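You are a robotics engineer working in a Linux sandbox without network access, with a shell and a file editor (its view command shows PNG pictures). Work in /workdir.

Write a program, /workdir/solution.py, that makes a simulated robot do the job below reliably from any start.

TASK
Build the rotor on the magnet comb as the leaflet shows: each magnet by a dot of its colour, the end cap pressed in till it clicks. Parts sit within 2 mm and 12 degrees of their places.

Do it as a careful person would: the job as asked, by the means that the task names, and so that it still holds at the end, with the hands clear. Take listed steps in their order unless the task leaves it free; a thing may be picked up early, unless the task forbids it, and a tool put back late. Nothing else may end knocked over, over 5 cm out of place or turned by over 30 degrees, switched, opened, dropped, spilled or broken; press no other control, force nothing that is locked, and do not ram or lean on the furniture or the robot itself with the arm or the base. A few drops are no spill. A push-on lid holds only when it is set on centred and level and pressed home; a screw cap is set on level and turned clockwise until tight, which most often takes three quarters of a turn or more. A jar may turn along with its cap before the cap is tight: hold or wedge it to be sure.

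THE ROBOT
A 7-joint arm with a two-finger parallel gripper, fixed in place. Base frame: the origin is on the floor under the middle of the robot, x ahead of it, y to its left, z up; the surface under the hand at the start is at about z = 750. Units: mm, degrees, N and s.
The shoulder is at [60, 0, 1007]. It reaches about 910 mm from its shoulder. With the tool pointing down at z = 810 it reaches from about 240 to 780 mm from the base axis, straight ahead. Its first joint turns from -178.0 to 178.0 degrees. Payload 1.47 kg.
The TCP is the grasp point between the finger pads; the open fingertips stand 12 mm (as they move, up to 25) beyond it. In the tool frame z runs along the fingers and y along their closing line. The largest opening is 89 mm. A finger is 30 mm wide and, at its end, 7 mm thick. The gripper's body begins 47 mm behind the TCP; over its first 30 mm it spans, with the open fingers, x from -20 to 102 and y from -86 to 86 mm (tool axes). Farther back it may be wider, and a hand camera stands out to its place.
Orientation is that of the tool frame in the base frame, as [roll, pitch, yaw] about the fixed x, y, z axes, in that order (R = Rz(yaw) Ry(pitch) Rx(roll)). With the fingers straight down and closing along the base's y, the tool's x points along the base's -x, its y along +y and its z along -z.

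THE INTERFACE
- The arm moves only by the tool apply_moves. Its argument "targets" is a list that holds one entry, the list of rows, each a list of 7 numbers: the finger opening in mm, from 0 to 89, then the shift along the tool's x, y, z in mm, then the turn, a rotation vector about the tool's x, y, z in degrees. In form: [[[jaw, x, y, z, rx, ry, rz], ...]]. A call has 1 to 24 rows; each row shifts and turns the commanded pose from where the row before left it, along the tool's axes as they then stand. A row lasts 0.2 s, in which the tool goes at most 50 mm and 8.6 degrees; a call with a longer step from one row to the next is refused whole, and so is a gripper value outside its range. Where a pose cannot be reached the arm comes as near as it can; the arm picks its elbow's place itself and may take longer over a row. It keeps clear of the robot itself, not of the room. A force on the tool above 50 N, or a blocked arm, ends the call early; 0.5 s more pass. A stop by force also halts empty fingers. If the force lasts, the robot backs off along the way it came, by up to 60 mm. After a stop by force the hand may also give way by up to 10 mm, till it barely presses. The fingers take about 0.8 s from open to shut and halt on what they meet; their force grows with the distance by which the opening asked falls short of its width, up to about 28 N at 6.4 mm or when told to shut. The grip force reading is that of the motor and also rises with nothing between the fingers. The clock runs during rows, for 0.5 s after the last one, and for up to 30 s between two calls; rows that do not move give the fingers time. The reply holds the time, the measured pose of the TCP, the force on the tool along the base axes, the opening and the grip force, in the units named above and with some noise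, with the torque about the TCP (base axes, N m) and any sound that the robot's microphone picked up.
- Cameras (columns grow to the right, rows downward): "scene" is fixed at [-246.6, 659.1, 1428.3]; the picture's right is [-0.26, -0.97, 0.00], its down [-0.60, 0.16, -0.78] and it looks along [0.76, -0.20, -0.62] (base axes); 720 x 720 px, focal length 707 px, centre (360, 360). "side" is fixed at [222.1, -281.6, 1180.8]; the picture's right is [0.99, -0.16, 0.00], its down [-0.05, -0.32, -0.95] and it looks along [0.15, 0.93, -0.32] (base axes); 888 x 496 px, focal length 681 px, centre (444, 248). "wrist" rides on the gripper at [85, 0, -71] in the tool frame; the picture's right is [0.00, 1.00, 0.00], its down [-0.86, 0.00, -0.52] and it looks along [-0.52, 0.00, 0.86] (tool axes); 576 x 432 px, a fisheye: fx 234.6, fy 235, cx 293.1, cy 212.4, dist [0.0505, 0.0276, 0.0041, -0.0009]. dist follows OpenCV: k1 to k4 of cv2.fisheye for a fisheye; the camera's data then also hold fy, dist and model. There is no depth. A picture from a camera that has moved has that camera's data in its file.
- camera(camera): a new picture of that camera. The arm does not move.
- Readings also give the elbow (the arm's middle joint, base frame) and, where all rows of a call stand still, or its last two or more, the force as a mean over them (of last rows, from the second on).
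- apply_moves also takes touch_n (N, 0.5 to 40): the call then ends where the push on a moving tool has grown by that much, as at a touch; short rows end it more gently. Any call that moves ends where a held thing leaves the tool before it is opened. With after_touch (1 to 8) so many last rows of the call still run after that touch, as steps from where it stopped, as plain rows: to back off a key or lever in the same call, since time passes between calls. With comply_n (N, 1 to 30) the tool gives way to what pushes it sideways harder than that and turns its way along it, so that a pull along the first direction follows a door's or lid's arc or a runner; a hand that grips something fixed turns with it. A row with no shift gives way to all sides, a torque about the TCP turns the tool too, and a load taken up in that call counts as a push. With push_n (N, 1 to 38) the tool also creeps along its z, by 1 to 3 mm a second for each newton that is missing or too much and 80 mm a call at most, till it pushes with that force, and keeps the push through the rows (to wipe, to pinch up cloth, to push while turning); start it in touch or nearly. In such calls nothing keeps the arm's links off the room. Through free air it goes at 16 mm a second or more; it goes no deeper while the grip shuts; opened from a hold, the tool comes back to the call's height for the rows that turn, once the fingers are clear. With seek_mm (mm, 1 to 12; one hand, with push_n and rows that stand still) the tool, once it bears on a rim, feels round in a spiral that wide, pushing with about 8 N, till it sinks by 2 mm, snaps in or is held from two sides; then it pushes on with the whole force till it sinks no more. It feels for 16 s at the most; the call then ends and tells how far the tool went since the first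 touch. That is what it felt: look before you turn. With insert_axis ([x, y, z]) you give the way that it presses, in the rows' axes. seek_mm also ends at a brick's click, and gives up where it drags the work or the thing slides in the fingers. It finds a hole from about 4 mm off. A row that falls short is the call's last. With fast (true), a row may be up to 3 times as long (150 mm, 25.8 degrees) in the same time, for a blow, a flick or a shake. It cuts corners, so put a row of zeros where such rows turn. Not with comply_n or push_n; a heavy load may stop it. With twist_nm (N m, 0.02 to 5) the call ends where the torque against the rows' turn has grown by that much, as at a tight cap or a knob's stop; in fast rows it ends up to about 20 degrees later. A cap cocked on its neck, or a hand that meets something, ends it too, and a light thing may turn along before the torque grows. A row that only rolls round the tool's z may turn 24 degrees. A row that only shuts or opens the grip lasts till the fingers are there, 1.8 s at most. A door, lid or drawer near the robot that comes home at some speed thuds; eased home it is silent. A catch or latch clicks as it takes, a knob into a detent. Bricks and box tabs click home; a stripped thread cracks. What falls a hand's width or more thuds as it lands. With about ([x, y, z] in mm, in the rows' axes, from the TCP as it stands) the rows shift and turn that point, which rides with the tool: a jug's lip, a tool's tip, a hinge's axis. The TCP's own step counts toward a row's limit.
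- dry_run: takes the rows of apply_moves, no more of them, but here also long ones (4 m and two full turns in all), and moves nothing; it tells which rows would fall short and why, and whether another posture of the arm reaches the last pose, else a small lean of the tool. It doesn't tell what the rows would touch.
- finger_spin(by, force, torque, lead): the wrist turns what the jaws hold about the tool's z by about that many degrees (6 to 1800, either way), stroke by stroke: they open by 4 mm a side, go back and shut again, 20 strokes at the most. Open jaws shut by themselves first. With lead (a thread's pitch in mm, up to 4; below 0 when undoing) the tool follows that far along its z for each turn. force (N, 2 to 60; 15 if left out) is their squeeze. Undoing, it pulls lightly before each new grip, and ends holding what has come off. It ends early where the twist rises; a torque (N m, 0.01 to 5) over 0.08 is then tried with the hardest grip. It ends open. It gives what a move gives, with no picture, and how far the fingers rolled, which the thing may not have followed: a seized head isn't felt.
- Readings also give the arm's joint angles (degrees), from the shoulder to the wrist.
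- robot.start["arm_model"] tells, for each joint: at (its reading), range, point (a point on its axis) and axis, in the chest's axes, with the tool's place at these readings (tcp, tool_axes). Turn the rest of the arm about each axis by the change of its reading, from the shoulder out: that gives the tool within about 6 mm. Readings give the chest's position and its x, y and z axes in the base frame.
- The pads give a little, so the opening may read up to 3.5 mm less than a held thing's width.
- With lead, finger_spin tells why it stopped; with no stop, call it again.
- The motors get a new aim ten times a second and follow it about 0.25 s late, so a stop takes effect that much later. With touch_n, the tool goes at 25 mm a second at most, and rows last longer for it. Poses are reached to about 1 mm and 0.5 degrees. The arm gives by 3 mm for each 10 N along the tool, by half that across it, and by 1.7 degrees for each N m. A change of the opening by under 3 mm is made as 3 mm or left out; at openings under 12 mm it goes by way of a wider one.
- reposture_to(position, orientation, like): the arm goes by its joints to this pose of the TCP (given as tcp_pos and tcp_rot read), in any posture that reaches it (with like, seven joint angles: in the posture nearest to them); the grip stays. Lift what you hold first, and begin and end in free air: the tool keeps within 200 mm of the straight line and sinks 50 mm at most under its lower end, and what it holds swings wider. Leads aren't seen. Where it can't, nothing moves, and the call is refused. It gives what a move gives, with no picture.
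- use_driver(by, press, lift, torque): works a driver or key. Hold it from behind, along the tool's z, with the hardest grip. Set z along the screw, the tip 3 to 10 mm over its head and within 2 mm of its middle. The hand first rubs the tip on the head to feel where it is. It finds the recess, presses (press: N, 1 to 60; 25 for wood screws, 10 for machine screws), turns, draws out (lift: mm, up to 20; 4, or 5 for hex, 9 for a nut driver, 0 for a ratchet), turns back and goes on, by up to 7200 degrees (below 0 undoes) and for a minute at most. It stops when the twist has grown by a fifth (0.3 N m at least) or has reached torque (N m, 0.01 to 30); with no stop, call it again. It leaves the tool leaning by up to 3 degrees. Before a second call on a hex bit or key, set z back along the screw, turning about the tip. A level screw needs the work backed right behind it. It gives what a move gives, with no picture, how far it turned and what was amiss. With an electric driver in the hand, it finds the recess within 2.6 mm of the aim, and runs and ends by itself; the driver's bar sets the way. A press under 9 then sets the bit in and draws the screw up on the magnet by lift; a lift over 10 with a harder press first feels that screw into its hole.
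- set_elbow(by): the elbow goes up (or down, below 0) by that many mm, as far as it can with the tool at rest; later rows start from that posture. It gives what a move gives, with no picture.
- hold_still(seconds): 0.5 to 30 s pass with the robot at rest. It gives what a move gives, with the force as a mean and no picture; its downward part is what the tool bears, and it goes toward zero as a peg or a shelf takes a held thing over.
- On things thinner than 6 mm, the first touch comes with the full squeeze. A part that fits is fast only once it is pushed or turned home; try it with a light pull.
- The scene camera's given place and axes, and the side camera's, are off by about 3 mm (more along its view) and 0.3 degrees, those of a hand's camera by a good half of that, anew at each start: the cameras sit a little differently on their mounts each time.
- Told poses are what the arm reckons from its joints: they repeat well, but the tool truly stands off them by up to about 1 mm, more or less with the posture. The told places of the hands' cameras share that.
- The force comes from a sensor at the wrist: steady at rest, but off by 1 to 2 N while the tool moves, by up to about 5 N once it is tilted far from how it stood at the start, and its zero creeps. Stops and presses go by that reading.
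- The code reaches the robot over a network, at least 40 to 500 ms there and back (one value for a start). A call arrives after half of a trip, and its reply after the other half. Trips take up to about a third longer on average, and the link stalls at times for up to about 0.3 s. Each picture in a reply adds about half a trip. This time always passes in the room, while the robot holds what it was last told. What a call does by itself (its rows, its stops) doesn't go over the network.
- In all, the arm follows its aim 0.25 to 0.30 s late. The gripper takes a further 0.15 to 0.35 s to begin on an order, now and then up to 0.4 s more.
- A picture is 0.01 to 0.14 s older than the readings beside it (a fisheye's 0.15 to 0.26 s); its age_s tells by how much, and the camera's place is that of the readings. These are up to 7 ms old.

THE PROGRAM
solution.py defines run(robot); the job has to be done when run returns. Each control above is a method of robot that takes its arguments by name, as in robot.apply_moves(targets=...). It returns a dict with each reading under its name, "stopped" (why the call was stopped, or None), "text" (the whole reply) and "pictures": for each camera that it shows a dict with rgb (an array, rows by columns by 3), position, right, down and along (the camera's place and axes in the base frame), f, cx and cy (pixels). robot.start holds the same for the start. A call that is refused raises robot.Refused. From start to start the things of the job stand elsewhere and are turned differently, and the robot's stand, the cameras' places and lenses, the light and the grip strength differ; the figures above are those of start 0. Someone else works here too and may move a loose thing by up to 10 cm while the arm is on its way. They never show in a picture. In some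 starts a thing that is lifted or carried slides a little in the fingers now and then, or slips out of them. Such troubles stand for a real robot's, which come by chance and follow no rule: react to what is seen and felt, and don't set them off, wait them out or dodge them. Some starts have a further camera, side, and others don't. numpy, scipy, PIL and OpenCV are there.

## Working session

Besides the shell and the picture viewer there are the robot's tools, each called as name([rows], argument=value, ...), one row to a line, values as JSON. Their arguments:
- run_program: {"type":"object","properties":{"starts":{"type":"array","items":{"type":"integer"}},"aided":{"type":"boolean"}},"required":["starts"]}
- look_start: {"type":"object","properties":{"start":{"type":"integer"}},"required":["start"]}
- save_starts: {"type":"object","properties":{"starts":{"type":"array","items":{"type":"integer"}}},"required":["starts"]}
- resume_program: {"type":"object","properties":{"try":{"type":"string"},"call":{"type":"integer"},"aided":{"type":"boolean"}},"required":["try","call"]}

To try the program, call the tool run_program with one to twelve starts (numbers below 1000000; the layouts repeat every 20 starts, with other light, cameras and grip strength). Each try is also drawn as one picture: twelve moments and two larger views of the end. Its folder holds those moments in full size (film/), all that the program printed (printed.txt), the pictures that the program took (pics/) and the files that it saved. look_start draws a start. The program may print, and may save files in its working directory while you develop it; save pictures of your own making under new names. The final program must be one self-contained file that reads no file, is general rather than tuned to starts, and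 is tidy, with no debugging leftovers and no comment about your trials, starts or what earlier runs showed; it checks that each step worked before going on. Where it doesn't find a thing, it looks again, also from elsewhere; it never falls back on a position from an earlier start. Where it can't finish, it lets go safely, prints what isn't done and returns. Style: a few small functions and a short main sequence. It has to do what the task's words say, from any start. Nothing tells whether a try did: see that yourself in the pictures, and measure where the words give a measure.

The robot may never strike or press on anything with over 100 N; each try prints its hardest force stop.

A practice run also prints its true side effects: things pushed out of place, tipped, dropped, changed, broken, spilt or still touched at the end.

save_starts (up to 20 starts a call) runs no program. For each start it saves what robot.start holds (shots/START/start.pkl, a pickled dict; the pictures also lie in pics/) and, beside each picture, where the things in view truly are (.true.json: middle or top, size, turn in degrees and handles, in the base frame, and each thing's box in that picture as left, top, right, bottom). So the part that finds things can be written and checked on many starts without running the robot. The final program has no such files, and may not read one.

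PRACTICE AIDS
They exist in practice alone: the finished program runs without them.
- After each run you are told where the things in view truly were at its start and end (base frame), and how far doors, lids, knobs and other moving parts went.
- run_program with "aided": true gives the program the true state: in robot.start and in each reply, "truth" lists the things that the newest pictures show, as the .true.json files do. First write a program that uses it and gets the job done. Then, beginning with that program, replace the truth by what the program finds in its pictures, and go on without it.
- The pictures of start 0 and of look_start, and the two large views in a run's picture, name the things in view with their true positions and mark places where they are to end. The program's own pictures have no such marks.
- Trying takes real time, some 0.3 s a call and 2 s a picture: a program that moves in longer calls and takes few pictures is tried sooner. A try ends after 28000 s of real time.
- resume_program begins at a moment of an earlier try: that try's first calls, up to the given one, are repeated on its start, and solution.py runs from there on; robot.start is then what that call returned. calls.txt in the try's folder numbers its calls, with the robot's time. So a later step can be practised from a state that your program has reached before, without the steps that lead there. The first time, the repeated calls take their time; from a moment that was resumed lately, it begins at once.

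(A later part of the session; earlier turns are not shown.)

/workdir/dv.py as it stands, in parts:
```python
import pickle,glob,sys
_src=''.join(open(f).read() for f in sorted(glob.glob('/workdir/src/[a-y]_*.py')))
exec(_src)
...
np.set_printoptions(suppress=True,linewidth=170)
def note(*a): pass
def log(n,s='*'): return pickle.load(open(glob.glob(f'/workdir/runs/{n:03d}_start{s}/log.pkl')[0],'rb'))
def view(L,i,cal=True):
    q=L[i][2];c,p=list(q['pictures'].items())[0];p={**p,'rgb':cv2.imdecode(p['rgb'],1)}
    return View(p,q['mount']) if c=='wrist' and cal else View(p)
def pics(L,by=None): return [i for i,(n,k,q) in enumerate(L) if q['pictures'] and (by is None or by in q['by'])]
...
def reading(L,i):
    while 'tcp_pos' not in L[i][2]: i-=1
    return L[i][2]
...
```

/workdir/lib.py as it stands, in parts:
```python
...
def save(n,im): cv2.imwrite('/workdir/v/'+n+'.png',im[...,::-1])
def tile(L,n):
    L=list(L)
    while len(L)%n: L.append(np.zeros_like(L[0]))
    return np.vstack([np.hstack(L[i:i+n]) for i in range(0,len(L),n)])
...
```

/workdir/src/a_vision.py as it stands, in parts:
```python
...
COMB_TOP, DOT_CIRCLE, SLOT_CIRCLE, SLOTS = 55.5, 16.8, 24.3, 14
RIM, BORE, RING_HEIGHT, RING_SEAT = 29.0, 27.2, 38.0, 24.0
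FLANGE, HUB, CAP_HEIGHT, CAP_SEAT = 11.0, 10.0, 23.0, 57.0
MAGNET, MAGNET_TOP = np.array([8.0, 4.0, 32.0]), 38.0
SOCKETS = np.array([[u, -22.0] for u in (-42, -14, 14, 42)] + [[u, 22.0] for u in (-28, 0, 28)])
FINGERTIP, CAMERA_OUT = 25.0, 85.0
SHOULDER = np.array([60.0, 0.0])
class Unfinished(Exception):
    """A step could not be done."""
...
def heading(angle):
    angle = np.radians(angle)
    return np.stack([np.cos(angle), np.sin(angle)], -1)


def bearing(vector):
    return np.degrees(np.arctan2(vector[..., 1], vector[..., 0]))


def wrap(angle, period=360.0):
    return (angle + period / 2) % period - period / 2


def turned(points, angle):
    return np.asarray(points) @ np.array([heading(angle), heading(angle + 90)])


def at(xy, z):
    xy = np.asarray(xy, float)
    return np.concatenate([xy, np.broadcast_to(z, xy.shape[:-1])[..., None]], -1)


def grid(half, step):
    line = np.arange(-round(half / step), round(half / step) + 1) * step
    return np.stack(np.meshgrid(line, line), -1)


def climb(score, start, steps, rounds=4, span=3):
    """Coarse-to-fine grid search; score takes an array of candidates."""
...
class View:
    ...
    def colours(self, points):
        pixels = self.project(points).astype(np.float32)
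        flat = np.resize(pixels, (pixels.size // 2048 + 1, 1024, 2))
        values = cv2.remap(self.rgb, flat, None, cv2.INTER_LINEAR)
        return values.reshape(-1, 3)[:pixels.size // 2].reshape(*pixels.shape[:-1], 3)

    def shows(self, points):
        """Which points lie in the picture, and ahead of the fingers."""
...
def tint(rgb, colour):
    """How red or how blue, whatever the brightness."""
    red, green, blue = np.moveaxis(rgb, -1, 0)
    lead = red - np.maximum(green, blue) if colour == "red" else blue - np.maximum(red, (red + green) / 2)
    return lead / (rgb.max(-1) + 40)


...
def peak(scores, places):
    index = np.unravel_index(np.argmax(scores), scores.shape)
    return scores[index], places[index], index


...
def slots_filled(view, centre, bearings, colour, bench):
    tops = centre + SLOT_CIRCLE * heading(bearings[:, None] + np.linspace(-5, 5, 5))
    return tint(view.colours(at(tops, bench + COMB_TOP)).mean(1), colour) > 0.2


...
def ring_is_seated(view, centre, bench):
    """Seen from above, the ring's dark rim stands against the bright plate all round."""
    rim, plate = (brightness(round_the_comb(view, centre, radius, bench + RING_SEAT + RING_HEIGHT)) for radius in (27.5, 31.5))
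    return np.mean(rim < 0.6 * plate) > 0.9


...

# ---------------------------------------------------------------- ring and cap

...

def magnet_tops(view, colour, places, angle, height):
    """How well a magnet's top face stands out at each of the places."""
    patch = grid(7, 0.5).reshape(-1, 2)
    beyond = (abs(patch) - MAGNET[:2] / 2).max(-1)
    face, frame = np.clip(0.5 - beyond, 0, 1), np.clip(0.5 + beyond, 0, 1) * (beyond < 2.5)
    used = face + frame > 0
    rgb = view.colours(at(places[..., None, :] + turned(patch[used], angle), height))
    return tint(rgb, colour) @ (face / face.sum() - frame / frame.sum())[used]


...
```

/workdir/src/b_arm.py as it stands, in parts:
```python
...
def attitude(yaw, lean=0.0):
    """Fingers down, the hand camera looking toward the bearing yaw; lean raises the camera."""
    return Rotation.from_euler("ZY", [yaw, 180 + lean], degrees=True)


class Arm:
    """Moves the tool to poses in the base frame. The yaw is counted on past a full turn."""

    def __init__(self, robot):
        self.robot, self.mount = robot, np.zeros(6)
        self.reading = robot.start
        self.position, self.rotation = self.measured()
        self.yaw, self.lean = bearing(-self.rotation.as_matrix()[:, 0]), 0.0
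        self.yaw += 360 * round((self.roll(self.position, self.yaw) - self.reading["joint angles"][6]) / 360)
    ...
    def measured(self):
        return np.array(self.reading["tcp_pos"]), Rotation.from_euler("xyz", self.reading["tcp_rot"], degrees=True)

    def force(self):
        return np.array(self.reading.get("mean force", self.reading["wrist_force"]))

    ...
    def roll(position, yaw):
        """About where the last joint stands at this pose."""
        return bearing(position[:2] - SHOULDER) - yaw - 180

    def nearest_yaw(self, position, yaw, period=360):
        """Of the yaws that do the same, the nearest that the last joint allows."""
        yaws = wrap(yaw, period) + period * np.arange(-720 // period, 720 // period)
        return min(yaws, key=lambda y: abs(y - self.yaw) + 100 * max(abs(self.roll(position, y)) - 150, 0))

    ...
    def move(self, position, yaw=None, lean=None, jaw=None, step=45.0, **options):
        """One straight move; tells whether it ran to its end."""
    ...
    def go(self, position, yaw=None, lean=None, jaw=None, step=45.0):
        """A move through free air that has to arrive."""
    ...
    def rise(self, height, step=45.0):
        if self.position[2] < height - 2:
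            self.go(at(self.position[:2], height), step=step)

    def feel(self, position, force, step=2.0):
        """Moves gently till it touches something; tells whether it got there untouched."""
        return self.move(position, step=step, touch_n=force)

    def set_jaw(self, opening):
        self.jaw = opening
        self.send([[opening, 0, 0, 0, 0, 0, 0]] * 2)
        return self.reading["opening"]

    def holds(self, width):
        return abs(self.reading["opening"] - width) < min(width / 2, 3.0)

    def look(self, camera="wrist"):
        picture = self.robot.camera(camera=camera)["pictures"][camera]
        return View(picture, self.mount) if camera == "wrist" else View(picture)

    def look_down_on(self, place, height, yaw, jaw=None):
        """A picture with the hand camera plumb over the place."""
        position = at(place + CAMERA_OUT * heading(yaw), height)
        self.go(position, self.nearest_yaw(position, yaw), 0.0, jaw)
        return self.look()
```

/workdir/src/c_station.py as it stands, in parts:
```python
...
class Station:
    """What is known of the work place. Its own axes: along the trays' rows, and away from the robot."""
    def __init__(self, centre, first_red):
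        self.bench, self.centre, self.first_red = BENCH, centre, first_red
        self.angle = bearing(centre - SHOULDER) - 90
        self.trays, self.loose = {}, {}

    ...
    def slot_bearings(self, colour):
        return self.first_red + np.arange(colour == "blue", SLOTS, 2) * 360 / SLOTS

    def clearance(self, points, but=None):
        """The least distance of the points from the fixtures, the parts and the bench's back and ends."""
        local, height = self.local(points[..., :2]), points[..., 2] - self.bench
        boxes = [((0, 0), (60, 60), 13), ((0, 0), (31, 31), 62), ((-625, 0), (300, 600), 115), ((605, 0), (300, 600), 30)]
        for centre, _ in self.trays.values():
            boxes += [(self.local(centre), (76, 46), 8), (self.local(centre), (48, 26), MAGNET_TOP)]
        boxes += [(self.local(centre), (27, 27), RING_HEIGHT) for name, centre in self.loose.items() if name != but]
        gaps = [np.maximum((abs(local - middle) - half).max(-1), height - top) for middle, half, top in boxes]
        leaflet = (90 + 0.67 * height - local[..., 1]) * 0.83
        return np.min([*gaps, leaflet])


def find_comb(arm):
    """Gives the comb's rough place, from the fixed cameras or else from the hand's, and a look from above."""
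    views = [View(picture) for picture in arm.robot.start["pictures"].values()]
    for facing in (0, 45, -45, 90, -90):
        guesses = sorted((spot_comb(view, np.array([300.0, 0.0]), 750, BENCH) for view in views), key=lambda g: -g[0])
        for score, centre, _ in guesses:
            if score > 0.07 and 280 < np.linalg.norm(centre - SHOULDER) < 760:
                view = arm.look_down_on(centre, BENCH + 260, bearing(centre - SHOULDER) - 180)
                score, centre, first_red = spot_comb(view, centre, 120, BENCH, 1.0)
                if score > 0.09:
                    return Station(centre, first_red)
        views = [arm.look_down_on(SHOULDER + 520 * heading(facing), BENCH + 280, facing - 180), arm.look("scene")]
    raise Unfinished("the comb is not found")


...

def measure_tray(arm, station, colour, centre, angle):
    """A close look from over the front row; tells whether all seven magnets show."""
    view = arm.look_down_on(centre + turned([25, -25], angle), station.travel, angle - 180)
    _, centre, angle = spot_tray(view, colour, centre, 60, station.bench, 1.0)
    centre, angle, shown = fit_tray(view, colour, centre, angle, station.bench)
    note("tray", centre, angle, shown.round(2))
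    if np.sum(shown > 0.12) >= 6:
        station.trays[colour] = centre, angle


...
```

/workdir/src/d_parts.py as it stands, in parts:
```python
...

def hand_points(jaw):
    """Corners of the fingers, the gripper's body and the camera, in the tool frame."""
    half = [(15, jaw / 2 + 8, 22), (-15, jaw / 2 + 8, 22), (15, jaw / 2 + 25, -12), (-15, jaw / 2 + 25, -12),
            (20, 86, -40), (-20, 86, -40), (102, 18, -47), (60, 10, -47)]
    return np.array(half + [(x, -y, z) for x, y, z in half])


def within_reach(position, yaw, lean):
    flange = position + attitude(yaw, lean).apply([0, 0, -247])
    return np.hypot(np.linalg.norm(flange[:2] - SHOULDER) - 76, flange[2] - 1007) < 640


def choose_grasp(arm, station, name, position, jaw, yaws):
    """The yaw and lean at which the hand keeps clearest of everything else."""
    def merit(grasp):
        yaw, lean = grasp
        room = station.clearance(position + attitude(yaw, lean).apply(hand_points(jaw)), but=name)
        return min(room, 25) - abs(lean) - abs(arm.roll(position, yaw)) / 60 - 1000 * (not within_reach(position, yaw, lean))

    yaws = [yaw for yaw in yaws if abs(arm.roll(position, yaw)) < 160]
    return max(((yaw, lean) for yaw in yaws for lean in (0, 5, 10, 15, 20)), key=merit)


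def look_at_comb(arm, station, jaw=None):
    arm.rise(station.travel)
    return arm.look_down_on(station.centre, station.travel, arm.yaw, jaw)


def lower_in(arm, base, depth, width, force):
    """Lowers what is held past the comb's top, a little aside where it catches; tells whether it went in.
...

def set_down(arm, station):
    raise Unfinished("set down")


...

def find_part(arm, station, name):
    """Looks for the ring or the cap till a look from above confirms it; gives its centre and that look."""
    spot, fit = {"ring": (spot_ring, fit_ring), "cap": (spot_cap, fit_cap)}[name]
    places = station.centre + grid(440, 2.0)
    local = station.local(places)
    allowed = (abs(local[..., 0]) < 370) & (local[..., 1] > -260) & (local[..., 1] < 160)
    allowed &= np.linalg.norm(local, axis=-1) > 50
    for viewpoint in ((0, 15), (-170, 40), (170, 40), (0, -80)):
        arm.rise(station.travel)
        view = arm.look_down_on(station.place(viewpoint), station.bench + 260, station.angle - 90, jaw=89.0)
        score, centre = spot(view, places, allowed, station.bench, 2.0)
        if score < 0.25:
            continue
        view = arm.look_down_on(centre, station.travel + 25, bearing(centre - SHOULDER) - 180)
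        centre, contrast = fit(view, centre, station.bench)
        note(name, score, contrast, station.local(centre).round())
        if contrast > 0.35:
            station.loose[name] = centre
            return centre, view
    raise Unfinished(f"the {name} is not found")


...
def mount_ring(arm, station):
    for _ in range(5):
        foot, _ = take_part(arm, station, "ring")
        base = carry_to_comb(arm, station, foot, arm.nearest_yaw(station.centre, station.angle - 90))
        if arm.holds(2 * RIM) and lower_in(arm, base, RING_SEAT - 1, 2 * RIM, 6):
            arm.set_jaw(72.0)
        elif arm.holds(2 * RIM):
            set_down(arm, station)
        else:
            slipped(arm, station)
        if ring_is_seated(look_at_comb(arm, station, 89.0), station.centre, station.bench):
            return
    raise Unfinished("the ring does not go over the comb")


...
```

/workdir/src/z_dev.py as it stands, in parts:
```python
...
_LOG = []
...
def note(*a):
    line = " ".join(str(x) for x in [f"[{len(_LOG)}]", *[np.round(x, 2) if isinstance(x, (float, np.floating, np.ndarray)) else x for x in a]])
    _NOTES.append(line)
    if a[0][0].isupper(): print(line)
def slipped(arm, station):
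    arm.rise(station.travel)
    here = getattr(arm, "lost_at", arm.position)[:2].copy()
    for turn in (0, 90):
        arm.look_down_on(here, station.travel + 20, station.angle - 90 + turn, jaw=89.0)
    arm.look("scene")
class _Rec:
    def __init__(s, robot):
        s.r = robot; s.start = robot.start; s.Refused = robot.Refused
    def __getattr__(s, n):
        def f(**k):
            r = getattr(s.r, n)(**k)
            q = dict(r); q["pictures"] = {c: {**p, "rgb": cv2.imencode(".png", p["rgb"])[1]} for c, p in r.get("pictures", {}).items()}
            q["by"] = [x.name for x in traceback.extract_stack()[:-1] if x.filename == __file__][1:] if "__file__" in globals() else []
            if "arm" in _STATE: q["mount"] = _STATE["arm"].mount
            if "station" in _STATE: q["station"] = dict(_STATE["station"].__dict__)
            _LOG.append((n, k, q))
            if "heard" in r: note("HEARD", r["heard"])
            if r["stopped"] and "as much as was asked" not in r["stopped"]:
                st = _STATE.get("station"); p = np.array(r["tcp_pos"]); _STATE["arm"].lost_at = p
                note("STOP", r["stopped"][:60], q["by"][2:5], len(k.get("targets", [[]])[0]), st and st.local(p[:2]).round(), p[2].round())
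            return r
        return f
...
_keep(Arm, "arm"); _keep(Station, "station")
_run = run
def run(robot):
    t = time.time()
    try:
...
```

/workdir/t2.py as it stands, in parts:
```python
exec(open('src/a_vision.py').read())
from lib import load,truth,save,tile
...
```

View /workdir/v/a.png

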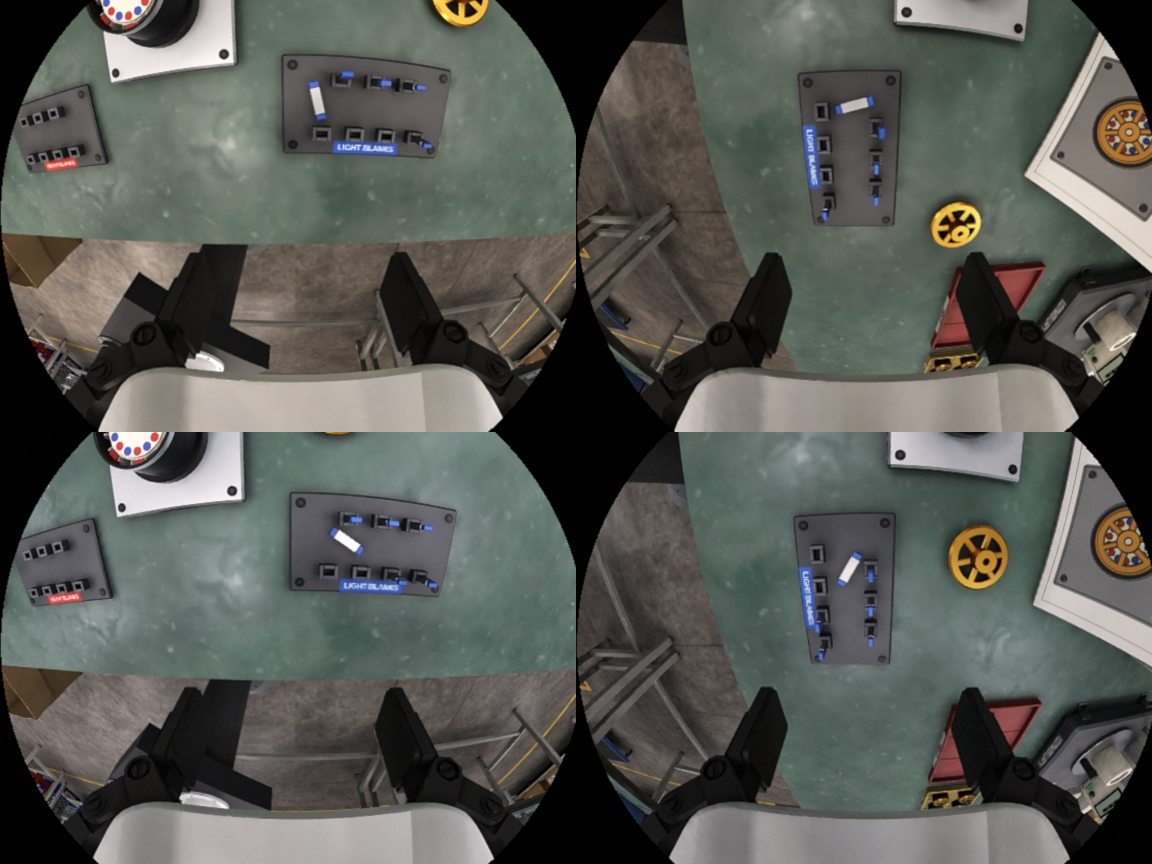

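```bash
cd /workdir; cat > t3.py <<'E'
from dv import *
T=[]
L=log(8,11)
for k in pics(L,'slipped')[:2]:
    v=view(L,k);st=L[k][2]['station'];c,a=st['trays']['blue']
    for z in (6,16):
        g=grid(50,.18)[::-1];g=g[70:-70]+[-15,0]
        im=v.colours(at(c+turned(g,a),st['bench']+z));im=(255*np.clip(im/160,0,1)**.8).astype(np.uint8).copy()
        for s in SOCKETS:
            p=((s-g[0,0])/.18*[1,-1])
            for h,col in (((4,2),(255,0,0)),((7,5),(255,255,0))):
                h=np.array(h)/.18;cv2.rectangle(im,(p-h).astype(int),(p+h).astype(int),col,1)
        T.append(im)
save('a',tile(T,2))
E
python3 t3.py
```

```text
(no output)
```

View /workdir/v/a.png

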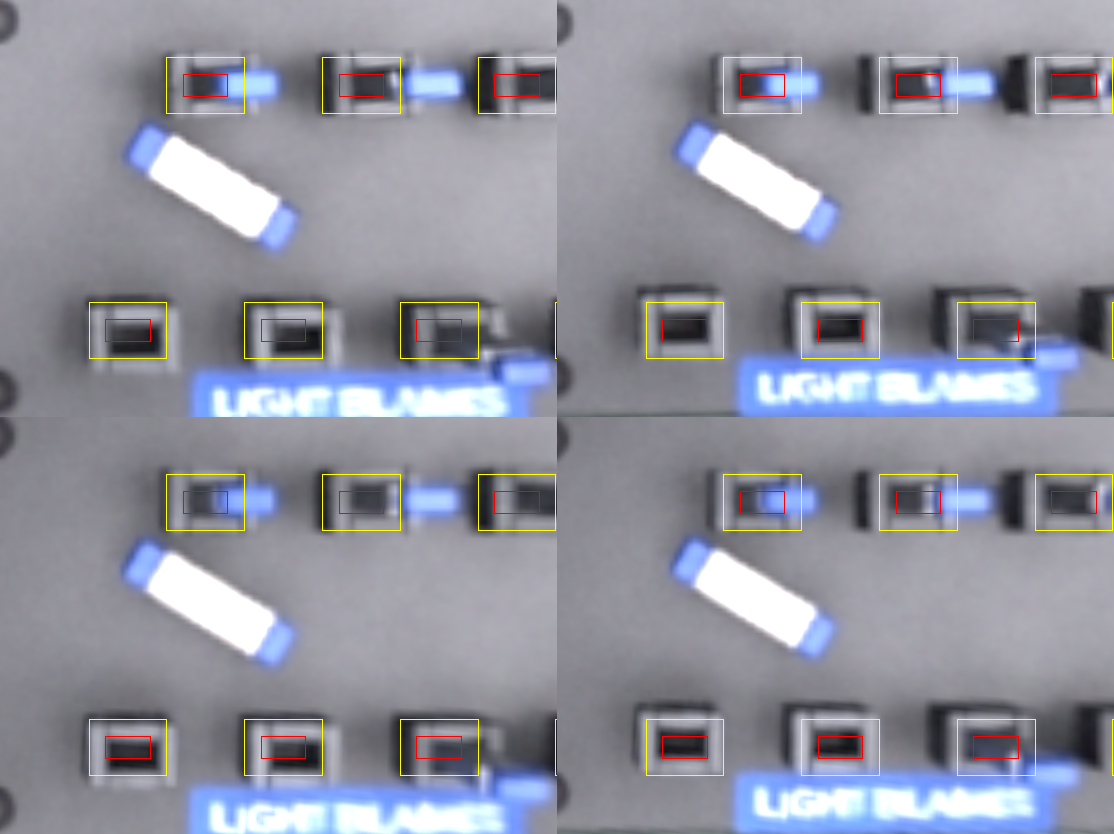

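```bash
cd /workdir; python3 - <<'E'
s=open('src/a_vision.py').read()
s=s.replace('''    lead = red - np.maximum(green, blue) if colour == "red" else blue - np.maximum(red, (red + green) / 2)
''','''    lead = red - np.maximum(2 * green - blue, blue) if colour == "red" else blue - np.maximum(red, (red + green) / 2)
''')
# move magnet_tops and fit_tray next to spot_tray
i=s.index('def magnet_tops');tail=s[i:];s=s[:i].rstrip('\n')+'\n'
j=s.index('# ---------------------------------------------------------------- ring and cap')
new='''

# ---------------------------------------------------------------- magnets out of place

def spot_lying(view, colour, places, allowed, height, step):
    """Finds two coloured ends with bright metal between them: score, centre and bearing."""
    points = at(places, height)
    rgb = cv2.GaussianBlur(view.colours(points), (0, 0), 0.7 / step)
    band = tint(rgb, colour) * allowed * view.shows(points)
    metal = np.minimum(rgb.min(-1) / 255 - 0.2, 0.45 - 2 * np.maximum(band, 0))
    found = []
    for angle in range(0, 180, 6):
        def along(image, distance):
            return np.roll(image, np.round(heading(angle) * distance / step).astype(int)[::-1], (0, 1))

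        for half in (14, 12, 10):
            body = [along(metal, part * (half - 5)) for part in (-1, -0.5, 0, 0.5, 1)]
            parts = np.array([along(band, half), along(band, -half), np.min(body, 0)])
            found.append((*peak(0.8 * parts.min(0) + 0.2 * parts.mean(0), places)[:2], angle))
    return max(found, key=lambda magnet: magnet[0])


def face_points(poses, patch):
    """Points of a lying magnet's upper face; a pose is the face's middle, its bearing and its slope."""
    axes = Rotation.from_euler("ZY", poses[..., 3:], degrees=True).as_matrix()
    return poses[..., None, :3] + patch @ np.swapaxes(axes[..., :2], -1, -2)


def fit_lying(views, colour, centre, angle, bench):
    """Fits a lying magnet's upper face to several views: its pose and how well it shows."""
    patch = np.array([(along, across) for along in np.arange(-19.5, 20, 1.5) for across in np.arange(-7.5, 8, 1.5)])
    ridge = np.cos(patch[:, 1] * np.pi / 8.25)
    ends = np.exp(-((abs(patch[:, 0]) - 14) / 2.5) ** 2) * (1 + ridge)
    ends = ends / ends.sum() - 1 / len(patch)
    body = (ridge - ridge.mean()) * (abs(patch[:, 0]) < 11)

    def score(poses):
        seen = np.array([view.colours(face_points(poses, patch)) for view in views])
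        return (tint(seen, colour) @ ends + seen.min(-1) / 255 @ body / abs(body).sum()).mean(0)

    return climb(score, [*centre, bench + 13, angle, 0], [1.2, 1.2, 5, 4, 16], rounds=4, span=2)


def spot_standing(views, colour, places, allowed, bench, step):
    """Finds a coloured top that all views put at the same place above the ground: score and place."""
    found = []
    for height in np.arange(26.0, 53, 3):
        points = at(places, bench + height)
        images = [(tint(view.colours(points), colour) * view.shows(points)).astype(np.float32) for view in views]
        blobs = [cv2.GaussianBlur(image, (0, 0), 1.2 / step) - cv2.GaussianBlur(image, (0, 0), 6 / step) for image in images]
        found.append(peak(np.min(blobs, 0) * allowed, points)[:2])
    return max(found, key=lambda magnet: magnet[0])


def fit_standing(views, colour, top):
    """Gives the middle of a standing magnet's top, the bearing of its faces and how well it shows."""
    def score(poses):
        return np.array([np.mean([magnet_tops(view, colour, pose[:2], pose[3], pose[2]) for view in views]) for pose in poses])

    angle = max(range(0, 180, 15), key=lambda angle: score(np.array([[*top, angle]]))[0])
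    pose, shown = climb(score, [*top, angle], [0.7, 0.7, 1.5, 6], rounds=3, span=2)
    return pose[:3], pose[3], shown


'''
s=s[:j]+tail.rstrip('\n')+'\n'+new+s[j:]
s=s.replace('''FINGERTIP, CAMERA_OUT = 25.0, 85.0''','''FINGERTIP, FINGER_HALF, CAMERA_OUT = 25.0, 15.0, 85.0''')
open('src/a_vision.py','w').write(s)

s=open('src/b_arm.py').read()
s=s.replace('''class Arm:''','''def within_reach(position, yaw, lean):
    flange = position + attitude(yaw, lean).apply([0, 0, -247])
    return np.hypot(np.linalg.norm(flange[:2] - SHOULDER) - 76, flange[2] - 1007) < 640


def lattice(low, high, pitch):
    lines = [np.linspace(a, b, int(np.ceil((b - a) / pitch)) + 1) for a, b in zip(low, high)]
    return np.stack(np.meshgrid(*lines), -1).reshape(-1, len(low))


def hand_points(jaw):
    """Points that fill the fingers, their links, the gripper's body, the camera and the wrist, in the tool frame."""
    finger, link = jaw / 2 + 8, jaw / 2 + 25
    return np.concatenate([lattice((-15, -finger, -12), (15, finger, 22), 35),
                           lattice((-18, -link, -40), (18, link, -12), 35),
                           lattice((-20, -link - 17, -77), (20, link + 17, -40), 35),
                           lattice((45, -18, -85), (102, 18, -47), 35),
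                           lattice((-45, -55, -290), (45, 55, -90), 50)])


class Arm:''')
s=s.replace('''        position = at(place + CAMERA_OUT * heading(yaw), height)
''','''        position = at(place + CAMERA_OUT * heading(yaw), height)
        while not within_reach(position, yaw, 0.0):
            position[:2] -= 10 * heading(bearing(position[:2] - SHOULDER))
''')
s=s.replace('''"""A picture with the hand camera plumb over the place."""''','''"""A picture with the hand camera plumb over the place, or as near to that as the arm reaches."""''')
open('src/b_arm.py','w').write(s)

s=open('src/c_station.py').read()
a=s.index('    def clearance(');b=s.index('def find_comb')
s=s[:a]+'''    def obstacles(self, points, but=None):
        """For each fixture and loose part: how far the points lie beside it, and its top."""
        blocks = [((0, 0), (60, 60), 0, 12), ((0, 0), (0, 0), 33, RING_SEAT), ((0, 0), (0, 0), RIM, 62),
                  ((-625, 0), (300, 600), 0, 115), ((605, 0), (300, 600), 0, 30)]
        for colour, (centre, _) in self.trays.items():
            blocks += [(self.local(centre), (75, 45), 0, 6)]
            blocks += [(socket, (7.3, 5.3), 0, 17.5 if colour in self.emptied else MAGNET_TOP)
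                       for socket in self.local(self.sockets(colour))]
        blocks += [(self.local(centre), (0, 0), RIM, RING_HEIGHT if name == "ring" else CAP_HEIGHT)
                   for name, centre in self.loose.items() if name != but]
        middles, halves, radii, tops = (np.array(column, float) for column in zip(*blocks))
        beyond = np.maximum(abs(self.local(points[..., None, :2]) - middles) - halves, 0)
        return np.linalg.norm(beyond, axis=-1) - radii, self.bench + tops

    def ground(self, points, margin):
        """The highest surface within the margin of each point."""
        gaps, tops = self.obstacles(points)
        return np.where(gaps < margin, tops, self.bench).max(-1)

    def clearance(self, points, but=None):
        """The least distance of the points from the fixtures, the parts and the leaflet."""
        gaps, tops = self.obstacles(points, but)
        leaflet = (90 + 0.67 * (points[:, 2] - self.bench) - self.local(points[:, :2])[:, 1]) * 0.83
        return min(np.maximum(gaps, points[:, 2:] - tops).min(), leaflet.min())


'''+s[b:]
s=s.replace("self.trays, self.loose = {}, {}","self.trays, self.loose, self.emptied, self.mounted = {}, {}, set(), set()")
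s=s.replace('''def measure_tray(arm, station, colour, centre, angle):
    """A close look from over the front row; tells whether all seven magnets show."""
    view = arm.look_down_on(centre + turned([25, -25], angle), station.travel, angle - 180)
''','''def look_at_tray(arm, station, centre, angle):
    """A close look from over the front row, where no top covers the label."""
    return arm.look_down_on(centre + turned([25, -25], angle), station.travel, angle - 180)


def measure_tray(arm, station, colour, centre, angle):
    view = look_at_tray(arm, station, centre, angle)
''')
open('src/c_station.py','w').write(s)

s=open('src/d_parts.py').read()
a=s.index('def hand_points');b=s.index('def choose_grasp')
s=s[:a]+s[b:]
s=s.replace('''def set_down(arm, station):
    raise Unfinished("set down")
''','''def free_places(arm, station):
    """Places on the bench in front of the comb, after a look at where the loose parts lie now."""
    view = survey(arm, station, (0, 15))
    for name in {"ring", "cap"} - station.mounted:
        score, centre = spot_part(view, station, name)
        if score > 0.25:
            station.loose[name] = centre
    places = station.place(lattice((-120, -180), (120, -90), 15))
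    return sorted(places, key=lambda place: np.linalg.norm(station.local(place) - [0, -125]))


def set_down(arm, station, place=None, yaw=None):
    """Sets what is held on the bench, at the freest place unless one is given, and lets go."""
    if place is None:
        place = max(free_places(arm, station), key=lambda p: min(station.clearance(at(p[None], station.bench)), 60))
    arm.go(at(place, station.travel), yaw, 0.0)
    arm.feel(at(place, station.bench + 15), 3, step=4)
    arm.set_jaw(min(arm.reading["opening"] + 16, 89.0))
    arm.rise(station.travel)
''')
s=s.replace('''def find_part(arm, station, name):
    """Looks for the ring or the cap till a look from above confirms it; gives its centre and that look."""
    spot, fit = {"ring": (spot_ring, fit_ring), "cap": (spot_cap, fit_cap)}[name]
    places = station.centre + grid(440, 2.0)
    local = station.local(places)
    allowed = (abs(local[..., 0]) < 370) & (local[..., 1] > -260) & (local[..., 1] < 160)
    allowed &= np.linalg.norm(local, axis=-1) > 50
    for viewpoint in ((0, 15), (-170, 40), (170, 40), (0, -80)):
        arm.rise(station.travel)
        view = arm.look_down_on(station.place(viewpoint), station.bench + 260, station.angle - 90, jaw=89.0)
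        score, centre = spot(view, places, allowed, station.bench, 2.0)
''','''def survey(arm, station, viewpoint, jaw=None):
    arm.rise(station.travel)
    return arm.look_down_on(station.place(viewpoint), station.bench + 260, station.angle - 90, jaw)


def spot_part(view, station, name):
    places = station.centre + grid(440, 2.0)
    local = station.local(places)
    allowed = (abs(local[..., 0]) < 370) & (local[..., 1] > -260) & (local[..., 1] < 160)
    allowed &= np.linalg.norm(local, axis=-1) > 50
    return (spot_ring if name == "ring" else spot_cap)(view, places, allowed, station.bench, 2.0)


def find_part(arm, station, name):
    """Looks for the ring or the cap till a look from above confirms it; gives its centre and that look."""
    fit = fit_ring if name == "ring" else fit_cap
    for viewpoint in ((0, 15), (-170, 40), (170, 40), (0, -80)):
        score, centre = spot_part(survey(arm, station, viewpoint, 89.0), station, name)
''')
s=s.replace('''        else:
            slipped(arm, station)
        if ring_is_seated(look_at_comb(arm, station, 89.0), station.centre, station.bench):
''','''        if ring_is_seated(look_at_comb(arm, station, 89.0), station.centre, station.bench):
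            station.mounted.add("ring")
''')
s=s.replace('''        else:
            slipped(arm, station)
''','')
open('src/d_parts.py','w').write(s)
E
cat > src/e_magnets.py <<'E'


# ---------------------------------------------------------------- a dropped magnet

GRIP_DEPTH, LOW_LEAN = 12.0, 60.0


def look_around(arm, station, place):
    """Three looks at a place, the first from plumb above it."""
    arm.rise(station.travel)
    return [arm.look_down_on(place + turned(shift, station.angle), station.travel, station.angle - 90, 60.0)
            for shift in ((0, 0), (-55, 50), (55, 50))]


def search_area(station, view, around, half, step):
    """Places round one, and which of them lie on the free bench and are not hidden by the comb's top."""
    places = around + grid(half, step)
    local = station.local(places)
    sight = places + (view.position[:2] - places) * 50 / (view.position[2] - station.bench - 8)
    allowed = (abs(local[..., 0]) < 300) & (abs(local[..., 1] + 80) < 155)
    return places, allowed & (np.linalg.norm(sight - station.centre, axis=-1) > RIM)


def examine(arm, station, colour, around, half):
    """Looks for a magnet round a place. Gives a lying one's pose, a standing one's top and bearing, or None."""
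    views = look_around(arm, station, around)
    lying = [spot_lying(view, colour, *search_area(station, view, around, half, 1.0), station.bench + 8, 1.0) for view in views]
    note("lying", [(round(s, 2), station.local(c).round().tolist(), a) for s, c, a in lying])
    score, centre, angle = lying[0] if lying[0][0] > 0.17 else max(lying, key=lambda magnet: magnet[0])
    if score > 0.17:
        if np.linalg.norm(centre - around) > 20:
            return examine(arm, station, colour, centre, 40) if half > 40 else None
        pose, shown = fit_lying(views, colour, centre, angle, station.bench)
        note("Lying", pose, shown, truth_of(colour, pose))
        if shown > 0.1:
            return pose
    places, allowed = search_area(station, views[0], around, half, 1.0)
    score, top = spot_standing(views, colour, places, allowed, station.bench, 1.0)
    note("standing", score, top)
    if score > 0.1:
        if np.linalg.norm(top[:2] - around) > 20:
            return examine(arm, station, colour, top[:2], 40) if half > 40 else None
        top, angle, shown = fit_standing(views, colour, top)
        note("Standing", top, angle, shown, truth_of(colour, top))
        if shown > 0.12:
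            return np.array([*top, angle, 90.0])


def find_stray(arm, station, colour, last_seen):
    places = station.place(lattice((-160, -160), (160, 20), 160))
    for around in [last_seen, *sorted(places, key=lambda place: np.linalg.norm(place - last_seen))]:
        pose = examine(arm, station, colour, around, 160)
        if pose is not None:
            return pose
    raise Unfinished(f"a {colour} magnet is not found")


def pinch(station, pose, yaw, shift):
    """A grasp from above on a lying magnet: merit, the fingertips' middle, yaw and opening."""
    face = face_points(pose, lattice((-16, -4), (16, 4), 2))
    along, across = (turned(face[:, :2] - pose[:2], -yaw) - [shift, 0]).T
    held, near = abs(along) < FINGER_HALF, abs(along) < FINGER_HALF + 2
    if held.mean() < 0.2:
        return -np.inf, None, yaw, 0
    low, high = across[held].min(), across[held].max()
    middle = pose[:2] + turned([shift, (low + high) / 2], yaw)
    jaw = 2 * abs(across[near] - (low + high) / 2).max() + 5
    top = min(face[held & (abs(across - side) < 1.5), 2].max() for side in (low, high))
    path = lattice((-FINGER_HALF, (high - low) / 2), (FINGER_HALF, jaw / 2 + 7), 4)
    path = middle + turned(np.concatenate([path, -path]), yaw)
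    depths = [min(top - station.ground(path, margin).max(), 2.5) for margin in (0.3, 1.2, 3.0)]
    hand = hand_points(jaw)
    room = station.clearance(at(middle, top - 4 + FINGERTIP) + attitude(yaw).apply(hand[hand[:, 2] < 0]))
    skew = abs(wrap(yaw - pose[3], 180))
    merit = np.maximum(depths, -1) @ [4, 2, 1] + min(room, 6) - min(skew, 110 - skew) / 10 + 3 * held.mean()
    return merit - 100 * (not within_reach(at(middle, top + FINGERTIP), yaw, 0.0)), at(middle, top), yaw, jaw


def low_grasp(station, centre, yaw):
    """The TCP when a finger's corner grips a lying magnet's end, its foot from the TCP, and the TCP when it stands."""
    leaning = attitude(yaw, LOW_LEAN)
    grip = at(centre + 9 * heading(yaw), station.bench) - leaning.apply([-FINGER_HALF, 0, FINGERTIP])
    foot = leaning.inv().apply(at(centre - 16 * heading(yaw), station.bench + 2) - grip)
    return grip, at(centre, station.bench) - attitude(yaw, LOW_LEAN - 90).apply(foot)


def room_to_stand_up(station, centre, yaw):
    """How clear the hand keeps; it has to lean across the arm."""
    grip, stand = low_grasp(station, centre, yaw)
    if abs(wrap(yaw - bearing(centre - SHOULDER) - 90, 180)) > 40 or not within_reach(grip, yaw, LOW_LEAN):
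        return -np.inf
    hand = hand_points(18)
    return station.clearance(np.concatenate([grip + attitude(yaw, LOW_LEAN).apply(hand),
                                             stand + attitude(yaw, LOW_LEAN - 90).apply(hand)]))


def grip_on_ground(arm, position, jaw):
    """Goes down till the fingers touch, and shuts them just above that."""
    arm.go(position + [0, 0, 16], jaw=jaw)
    if not arm.feel(position - [0, 0, 3], 3, step=2):
        arm.move(arm.position + [0, 0, 0.6])
    note("Ground", arm.reading["tcp_pos"][2] - position[2], arm.set_jaw(0.0))


def lift_out(arm, station, pose, tried):
    """Lays a magnet where there is room to stand it up; gives that place."""
    yaws = station.angle + np.array([0, 180, 20, -20, 160, -160])
    place, along = max(((place, yaw) for place in free_places(arm, station) for yaw in yaws),
                       key=lambda choice: min(room_to_stand_up(station, *choice), 22))
    grasps = [pinch(station, pose, pose[3] + skew, shift) for skew in range(0, 360, 10) for shift in range(-24, 25, 3)]
    merit, top, yaw, jaw = max((grasp for grasp in grasps if grasp[1] is not None), key=lambda grasp: grasp[0] - 6 * sum(
        np.linalg.norm(grasp[1] - top) < 8 and abs(wrap(grasp[2] - yaw, 180)) < 25 for top, yaw in tried))
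    note("Pinch", merit, wrap(yaw - pose[3]), top[:2] - pose[:2], jaw, station.local(place), wrap(along - station.angle))
    tried.append((top, yaw))
    arm.go(at(top[:2], station.travel), arm.nearest_yaw(top, yaw), 0.0, jaw)
    grip_on_ground(arm, top + [0, 0, FINGERTIP - 4], jaw)
    skew = 0 if arm.reading["opening"] < 10 else pose[3] - yaw
    arm.rise(station.travel, step=20)
    if arm.reading["opening"] < 2:
        return pose[:2]
    turn = arm.nearest_yaw(place, along - skew, 180)
    set_down(arm, station, place + turned(top[:2] - pose[:2], turn - yaw), turn)
    return place


def stand_up(arm, station, centre, yaw):
    """Takes a lying magnet by one end with the hand leaning far over, and turns it upright on the bench."""
    grip, stand = low_grasp(station, centre, yaw)
    arm.go(at(grip[:2], station.travel), arm.nearest_yaw(grip, yaw), 0.0, 18.0)
    arm.go(at(grip[:2], station.travel), lean=LOW_LEAN)
    grip_on_ground(arm, grip, 18.0)
    arm.look()
    arm.rise(station.bench + 65, step=15)
    arm.go(at(stand[:2], station.bench + 65), lean=LOW_LEAN - 90)
    arm.look()
    if arm.reading["opening"] > 2:
        arm.feel(stand - [0, 0, 6], 1.5, step=1.5)
        note("Stood", arm.position[2] - stand[2], arm.force())
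        arm.look()
    arm.set_jaw(30.0)
    arm.rise(station.travel, step=20)
    arm.go(arm.position, lean=0.0)


def recover_magnet(arm, station, colour):
    """Finds a magnet that is neither in its tray nor in the comb and gets it upright; gives its top and bearing."""
    station.emptied.add(colour)
    place, tried = station.trays[colour][0], []
    free_places(arm, station)
    for _ in range(10):
        pose = find_stray(arm, station, colour, place)
        if pose[4] == 90:
            return pose[:3], pose[3]
        yaw = max((pose[3], pose[3] + 180), key=lambda yaw: room_to_stand_up(station, pose[:2], yaw))
        note("room", room_to_stand_up(station, pose[:2], yaw))
        if room_to_stand_up(station, pose[:2], yaw) > 8 and pose[2] < station.bench + 11:
            stand_up(arm, station, pose[:2], yaw)
            place = pose[:2]
        else:
            place = lift_out(arm, station, pose, tried)
    raise Unfinished(f"a dropped {colour} magnet cannot be stood up")


# ---------------------------------------------------------------- the magnets

def take_magnet(arm, station, top, angle):
    """Picks up a standing magnet by its faces; gives its foot from the TCP, or None if it is not held."""
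    grip = top + [0, 0, FINGERTIP - GRIP_DEPTH]
    arm.go(at(top[:2], station.travel), arm.nearest_yaw(top, angle, 180), 0.0, 18.0)
    arm.go(grip + [0, 0, 16])
    if arm.feel(grip, 5, step=4):
        arm.set_jaw(0.0)
    foot = arm.rotation.inv().apply(top - [0, 0, MAGNET[2]] - arm.measured()[0]) * [1, 0, 1]
    arm.rise(station.travel, step=20)
    return foot if arm.holds(MAGNET[1]) else None


def insert_magnet(arm, station, foot, slot):
    """Lowers the held magnet inside the ring and into its slot; tells whether it was let go there."""
    yaw = arm.nearest_yaw(station.centre, slot + 90, 180)
    base = at(station.centre + SLOT_CIRCLE * heading(slot), station.bench) - attitude(yaw).apply(foot)
    inside_ring = base[:2] - heading(slot)
    arm.go(at(inside_ring, station.travel), yaw)
    if arm.holds(MAGNET[1]):
        arm.feel(at(inside_ring, base[2] + COMB_TOP + 3), 4, step=3)
    inserted = arm.holds(MAGNET[1]) and lower_in(arm, base, COMB_TOP - 12, MAGNET[1], 4)
    if inserted:
        arm.set_jaw(14.0)
    elif arm.holds(MAGNET[1]):
        set_down(arm, station)
    arm.rise(station.travel)
    return inserted


def magnets_in_tray(arm, station, colour):
    """The tops and bearings of the magnets that stand in their sockets, upright or leaning."""
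    centre, angle = station.trays[colour]
    view, sockets, height = look_at_tray(arm, station, centre, angle), station.sockets(colour), station.bench + MAGNET_TOP
    leaning = sockets[:, None] + np.linspace(-4, 4, 5)[:, None] * heading(angle + 90)
    shown = magnet_tops(view, colour, leaning, angle, height).max(1)
    note("in tray", shown)
    return [(at(socket, height), angle) for socket in sockets[shown > 0.15]]


def mount_magnets(arm, station, colour):
    slots = station.slot_bearings(colour)
    for _ in range(15):
        empty = slots[~slots_filled(look_at_comb(arm, station), station.centre, slots, colour, station.bench)]
        if len(empty) == 0:
            return
        magnets = magnets_in_tray(arm, station, colour) or [recover_magnet(arm, station, colour)]
        for (top, angle), slot in zip(magnets, empty):
            foot = take_magnet(arm, station, top, angle)
            if foot is None or not insert_magnet(arm, station, foot, slot):
                break
    raise Unfinished(f"not all {colour} magnets are in")
E
python3 - <<'E'
s=open('/workdir/src/z_dev.py').read()
a=s.index('def slipped');b=s.index('class _Rec')
s=s[:a]+'''def truth_of(colour, pose):
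    T = [t for n, k, q in _LOG[-6:] for t in q.get("truth", []) if colour in t["name"]]
    if not T: return ""
    t = min(T, key=lambda t: np.linalg.norm(np.array(t["centre"]) - pose[:3]))
    return f"TRUE {t['centre']} {t['yaw']} {t['tilt']}"
'''+s[b:]
open('/workdir/src/z_dev.py','w').write(s)
s=open('/workdir/dv.py').read()
s=s.replace("def note(*a): pass","def note(*a): pass\ndef truth_of(*a): pass\ndef station(q):\n    s=Station(np.zeros(2),0);s.__dict__.update(q['station']);return s")
open('/workdir/dv.py','w').write(s)
E
sh mk.sh; cat > t3.py <<'E'
from dv import *
import time
for s in (8,11):
    L=log(8,s);K=pics(L,'slipped')[:2];st=station(L[K[0]][2]);V=[view(L,k) for k in K]
    t=[t for t in L[K[0]][2]['truth'] if t['tilt']>50][0];print(t)
    t0=time.time()
    for v in V:
        for col in('red','blue'):
            r=spot_lying(v,col,*search_area(st,v,np.array(t['centre'][:2])+20,160,1.0),st.bench+8,1.0);print(col,r)
    print(time.time()-t0)
    p,sh=fit_lying(V,'blue',r[1],r[2],st.bench);print(p,sh,time.time()-t0)
    st.emptied={'blue','red'}
    G=[pinch(st,p,p[3]+k,sh) for k in range(0,360,10) for sh in range(-24,25,3)]
    G.sort(key=lambda g:-g[0]);print([(round(g[0],1),round(g[2]-p[3]),(g[1]-p[:3]).round(),round(g[3])) for g in G[:4]],time.time()-t0)
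    places=st.place(lattice((-120, -180), (120, -90), 15));places=sorted(places, key=lambda place: np.linalg.norm(st.local(place) - [0, -125]))
    for em in({'red'},{'red','blue'}):
        st.emptied=em
        yaws = st.angle + np.array([0, 180, 20, -20, 160, -160])
        pl,al=max(((place, yaw) for place in places for yaw in yaws),key=lambda choice: min(room_to_stand_up(st, *choice), 22))
        print(st.local(pl),al-st.angle,room_to_stand_up(st,pl,al),time.time()-t0)
E
python3 t3.py
```

```text
{'name': 'blue magnet blank', 'centre': [593.0, 191.0, 758.0], 'size': [8.0, 4.0, 32.0], 'yaw': 149.0, 'tilt': 90, 'foot_top_z': [756.0, 760.0]}
red (np.float32(0.057088397), array([592., 191.]), 102)
blue (np.float32(0.42467475), array([594., 192.]), 60)
red (np.float32(0.056126587), array([592., 193.]), 90)
blue (np.float32(0.41198733), array([593., 192.]), 54)
0.38617634773254395
[593.0768 191.712  750.02    58.96     4.096 ] 0.5124545872351904 1.4641757011413574
[(np.float64(1.6), 0, array([-2., -3.,  1.]), 13), (np.float64(1.6), 0, array([0., 0., 1.]), 13), (np.float64(1.6), 0, array([2., 3., 1.]), 13), (np.float64(1.6), 180, array([2., 3., 1.]), 13)] 2.0563714504241943
[  15. -165.] 160.0 24.910977007111008 2.44856333732605
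[  15. -165.] 160.0 24.910977007111008 2.842771053314209
{'name': 'blue magnet blank', 'centre': [641.0, 213.0, 758.0], 'size': [8.0, 4.0, 32.0], 'yaw': -166.0, 'tilt': 90, 'foot_top_z': [756.0, 760.0]}
red (np.float32(0.034629088), array([588., 318.]), 138)
blue (np.float32(0.39237937), array([642., 214.]), 102)
red (np.float32(0.03014188), array([596., 324.]), 54)
blue (np.float32(0.37892902), array([639., 213.]), 108)
0.26059770584106445
[641.784  211.6944 748.66   103.36     4.096 ] 0.52921033369515 1.3610424995422363
[(np.float64(1.6), 0, array([ 1., -3.,  1.]), 13), (np.float64(1.6), 0, array([0., 0., 1.]), 13), (np.float64(1.6), 0, array([-1.,  3.,  1.]), 13), (np.float64(1.6), 180, array([-1.,  3.,  1.]), 13)] 1.9663033485412598
[  15. -165.] 160.0 24.910977007111 2.3461146354675293
[ -15. -165.] 20.0 24.910977007110965 2.727621078491211
```

```bash
cd /workdir; python3 - <<'E'
s=open('/workdir/src/z_dev.py').read()
s=s.replace('''    if a[0][0].isupper(): print(line)
''','''    if a[0].isupper(): print(line)
''')
s=s.replace('''_run = run
''','''#HOOK
_run = run
''')
open('/workdir/src/z_dev.py','w').write(s)
E
mkdir -p hooks; cat > hooks/none.py <<'E'
E
cat > hooks/drop.py <<'E'
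_insert, _mount = insert_magnet, mount_magnets
_DROP = {"left": 0, "rng": None}
def insert_magnet(arm, station, foot, slot):
    if _DROP["rng"] is None: _DROP["rng"] = np.random.default_rng(int(abs(arm.robot.start["tcp_pos"][0] * 10 + arm.robot.start["tcp_pos"][2] * 1000)) + SEED)
    rng = _DROP["rng"]
    if _DROP["left"] > 0 and rng.random() < PROB:
        _DROP["left"] -= 1
        goal = at(station.centre, station.travel)
        far = rng.uniform(3, FAR); way = (goal - arm.position) / np.linalg.norm(goal - arm.position)
        step = rng.uniform(8, 14)
        arm.move(arm.position + way * max(far - 2 * step, 1), arm.yaw + rng.uniform(-15, 15))
        arm.move(arm.position + way * min(4 * step, 2 * far), arm.yaw + rng.uniform(-20, 20), jaw=9.0, step=step)
        arm.set_jaw(0.0)
        note("dropped", far)
        return False
    return _insert(arm, station, foot, slot)
def mount_magnets(arm, station, colour):
    _DROP["left"] = DROPS[colour]
    _mount(arm, station, colour)
    if colour == "red" and not DROPS["blue"]: raise Unfinished("stress test done")
E
cat > mk.sh <<'E'
# usage: sh mk.sh [hook] ["settings"]
cd /workdir; python3 - "${1:-none}" "${2:-}" <<'P'
import glob,sys
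s=''.join(open(f).read() for f in sorted(glob.glob('src/[a-y]_*.py')))
s+=open('src/z_dev.py').read().replace('#HOOK\n',sys.argv[2]+'\n'+open(f'hooks/{sys.argv[1]}.py').read())
open('solution.py','w').write(s)
P
python3 -m py_compile solution.py
E
sh mk.sh drop "SEED=0;PROB=0.5;FAR=70;DROPS={'red':2,'blue':0}"
```

```text
(no output)
```

run_program(starts=[14], aided=true)

```text
start 14: the program ran to its end; ended at 519 s after 281 calls; force stops 0; side effects: none; picture: runs/009_start14/film.png
truly, at the start (base frame, mm): steel rotor ring middle [462.0, 531.0, 769.0], turned -42.0 degrees; red magnet blank middle [336.0, 481.0, 772.0], turned -45.0 degrees; red magnet blank middle [356.0, 461.0, 772.0], turned -45.0 degrees; red magnet blank middle [376.0, 441.0, 772.0], turned -45.0 degrees; red magnet blank middle [396.0, 422.0, 772.0], turned -45.0 degrees; red magnet blank middle [377.0, 502.0, 772.0], turned -45.0 degrees; red magnet blank middle [397.0, 482.0, 772.0], turned -45.0 degrees; red magnet blank middle [417.0, 463.0, 772.0], turned -45.0 degrees; blue magnet blank middle [577.0, 241.0, 772.0], turned -45.0 degrees; blue magnet blank middle [597.0, 221.0, 772.0], turned -45.0 degrees; blue magnet blank middle [617.0, 201.0, 772.0], turned -45.0 degrees; blue magnet blank middle [636.0, 181.0, 772.0], turned -45.0 degrees; blue magnet blank middle [618.0, 262.0, 772.0], turned -45.0 degrees; blue magnet blank middle [638.0, 242.0, 772.0], turned -45.0 degrees; blue magnet blank middle [658.0, 222.0, 772.0], turned -45.0 degrees; spoked end cap middle [723.0, 267.0, 761.0], turned 48.0 degrees
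truly, at the end (base frame, mm): steel rotor ring middle [566.0, 410.0, 793.0], turned -47.0 degrees; red magnet blank middle [589.0, 418.0, 790.0], turned -73.0 degrees; red magnet blank middle [586.0, 397.0, 790.0], turned -115.0 degrees; red magnet blank middle [573.0, 433.0, 790.0], turned -19.0 degrees; red magnet blank middle [553.0, 431.0, 790.0], turned 33.0 degrees; red magnet blank middle [542.0, 413.0, 790.0], turned -99.0 degrees; red magnet blank middle [568.0, 387.0, 790.0], turned -173.0 degrees; red magnet blank middle [548.0, 393.0, 790.0], turned -40.0 degrees; blue magnet blank middle [577.0, 241.0, 772.0], turned -45.0 degrees; blue magnet blank middle [597.0, 221.0, 772.0], turned -45.0 degrees; blue magnet blank middle [617.0, 201.0, 772.0], turned -45.0 degrees; blue magnet blank middle [636.0, 181.0, 772.0], turned -45.0 degrees; blue magnet blank middle [618.0, 262.0, 772.0], turned -45.0 degrees; blue magnet blank middle [638.0, 242.0, 772.0], turned -45.0 degrees; blue magnet blank middle [658.0, 222.0, 772.0], turned -45.0 degrees; spoked end cap middle [723.0, 267.0, 761.0], turned 48.0 degrees
Traceback (most recent call last):
  File "solution.py", line 1093, in run
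    _run(_Rec(robot))
    ~~~~^^^^^^^^^^^^^
  File "solution.py", line 1025, in run
    mount_magnets(arm, station, "red")
    ~~~~~~~~~~~~~^^^^^^^^^^^^^^^^^^^^^
  File "solution.py", line 1088, in mount_magnets
    if colour == "red" and not DROPS["blue"]: raise Unfinished("stress test done")
                                              ^^^^^^^^^^^^^^^^^^^^^^^^^^^^^^^^^^^^
<run_path>.Unfinished: stress test done

real 334
```

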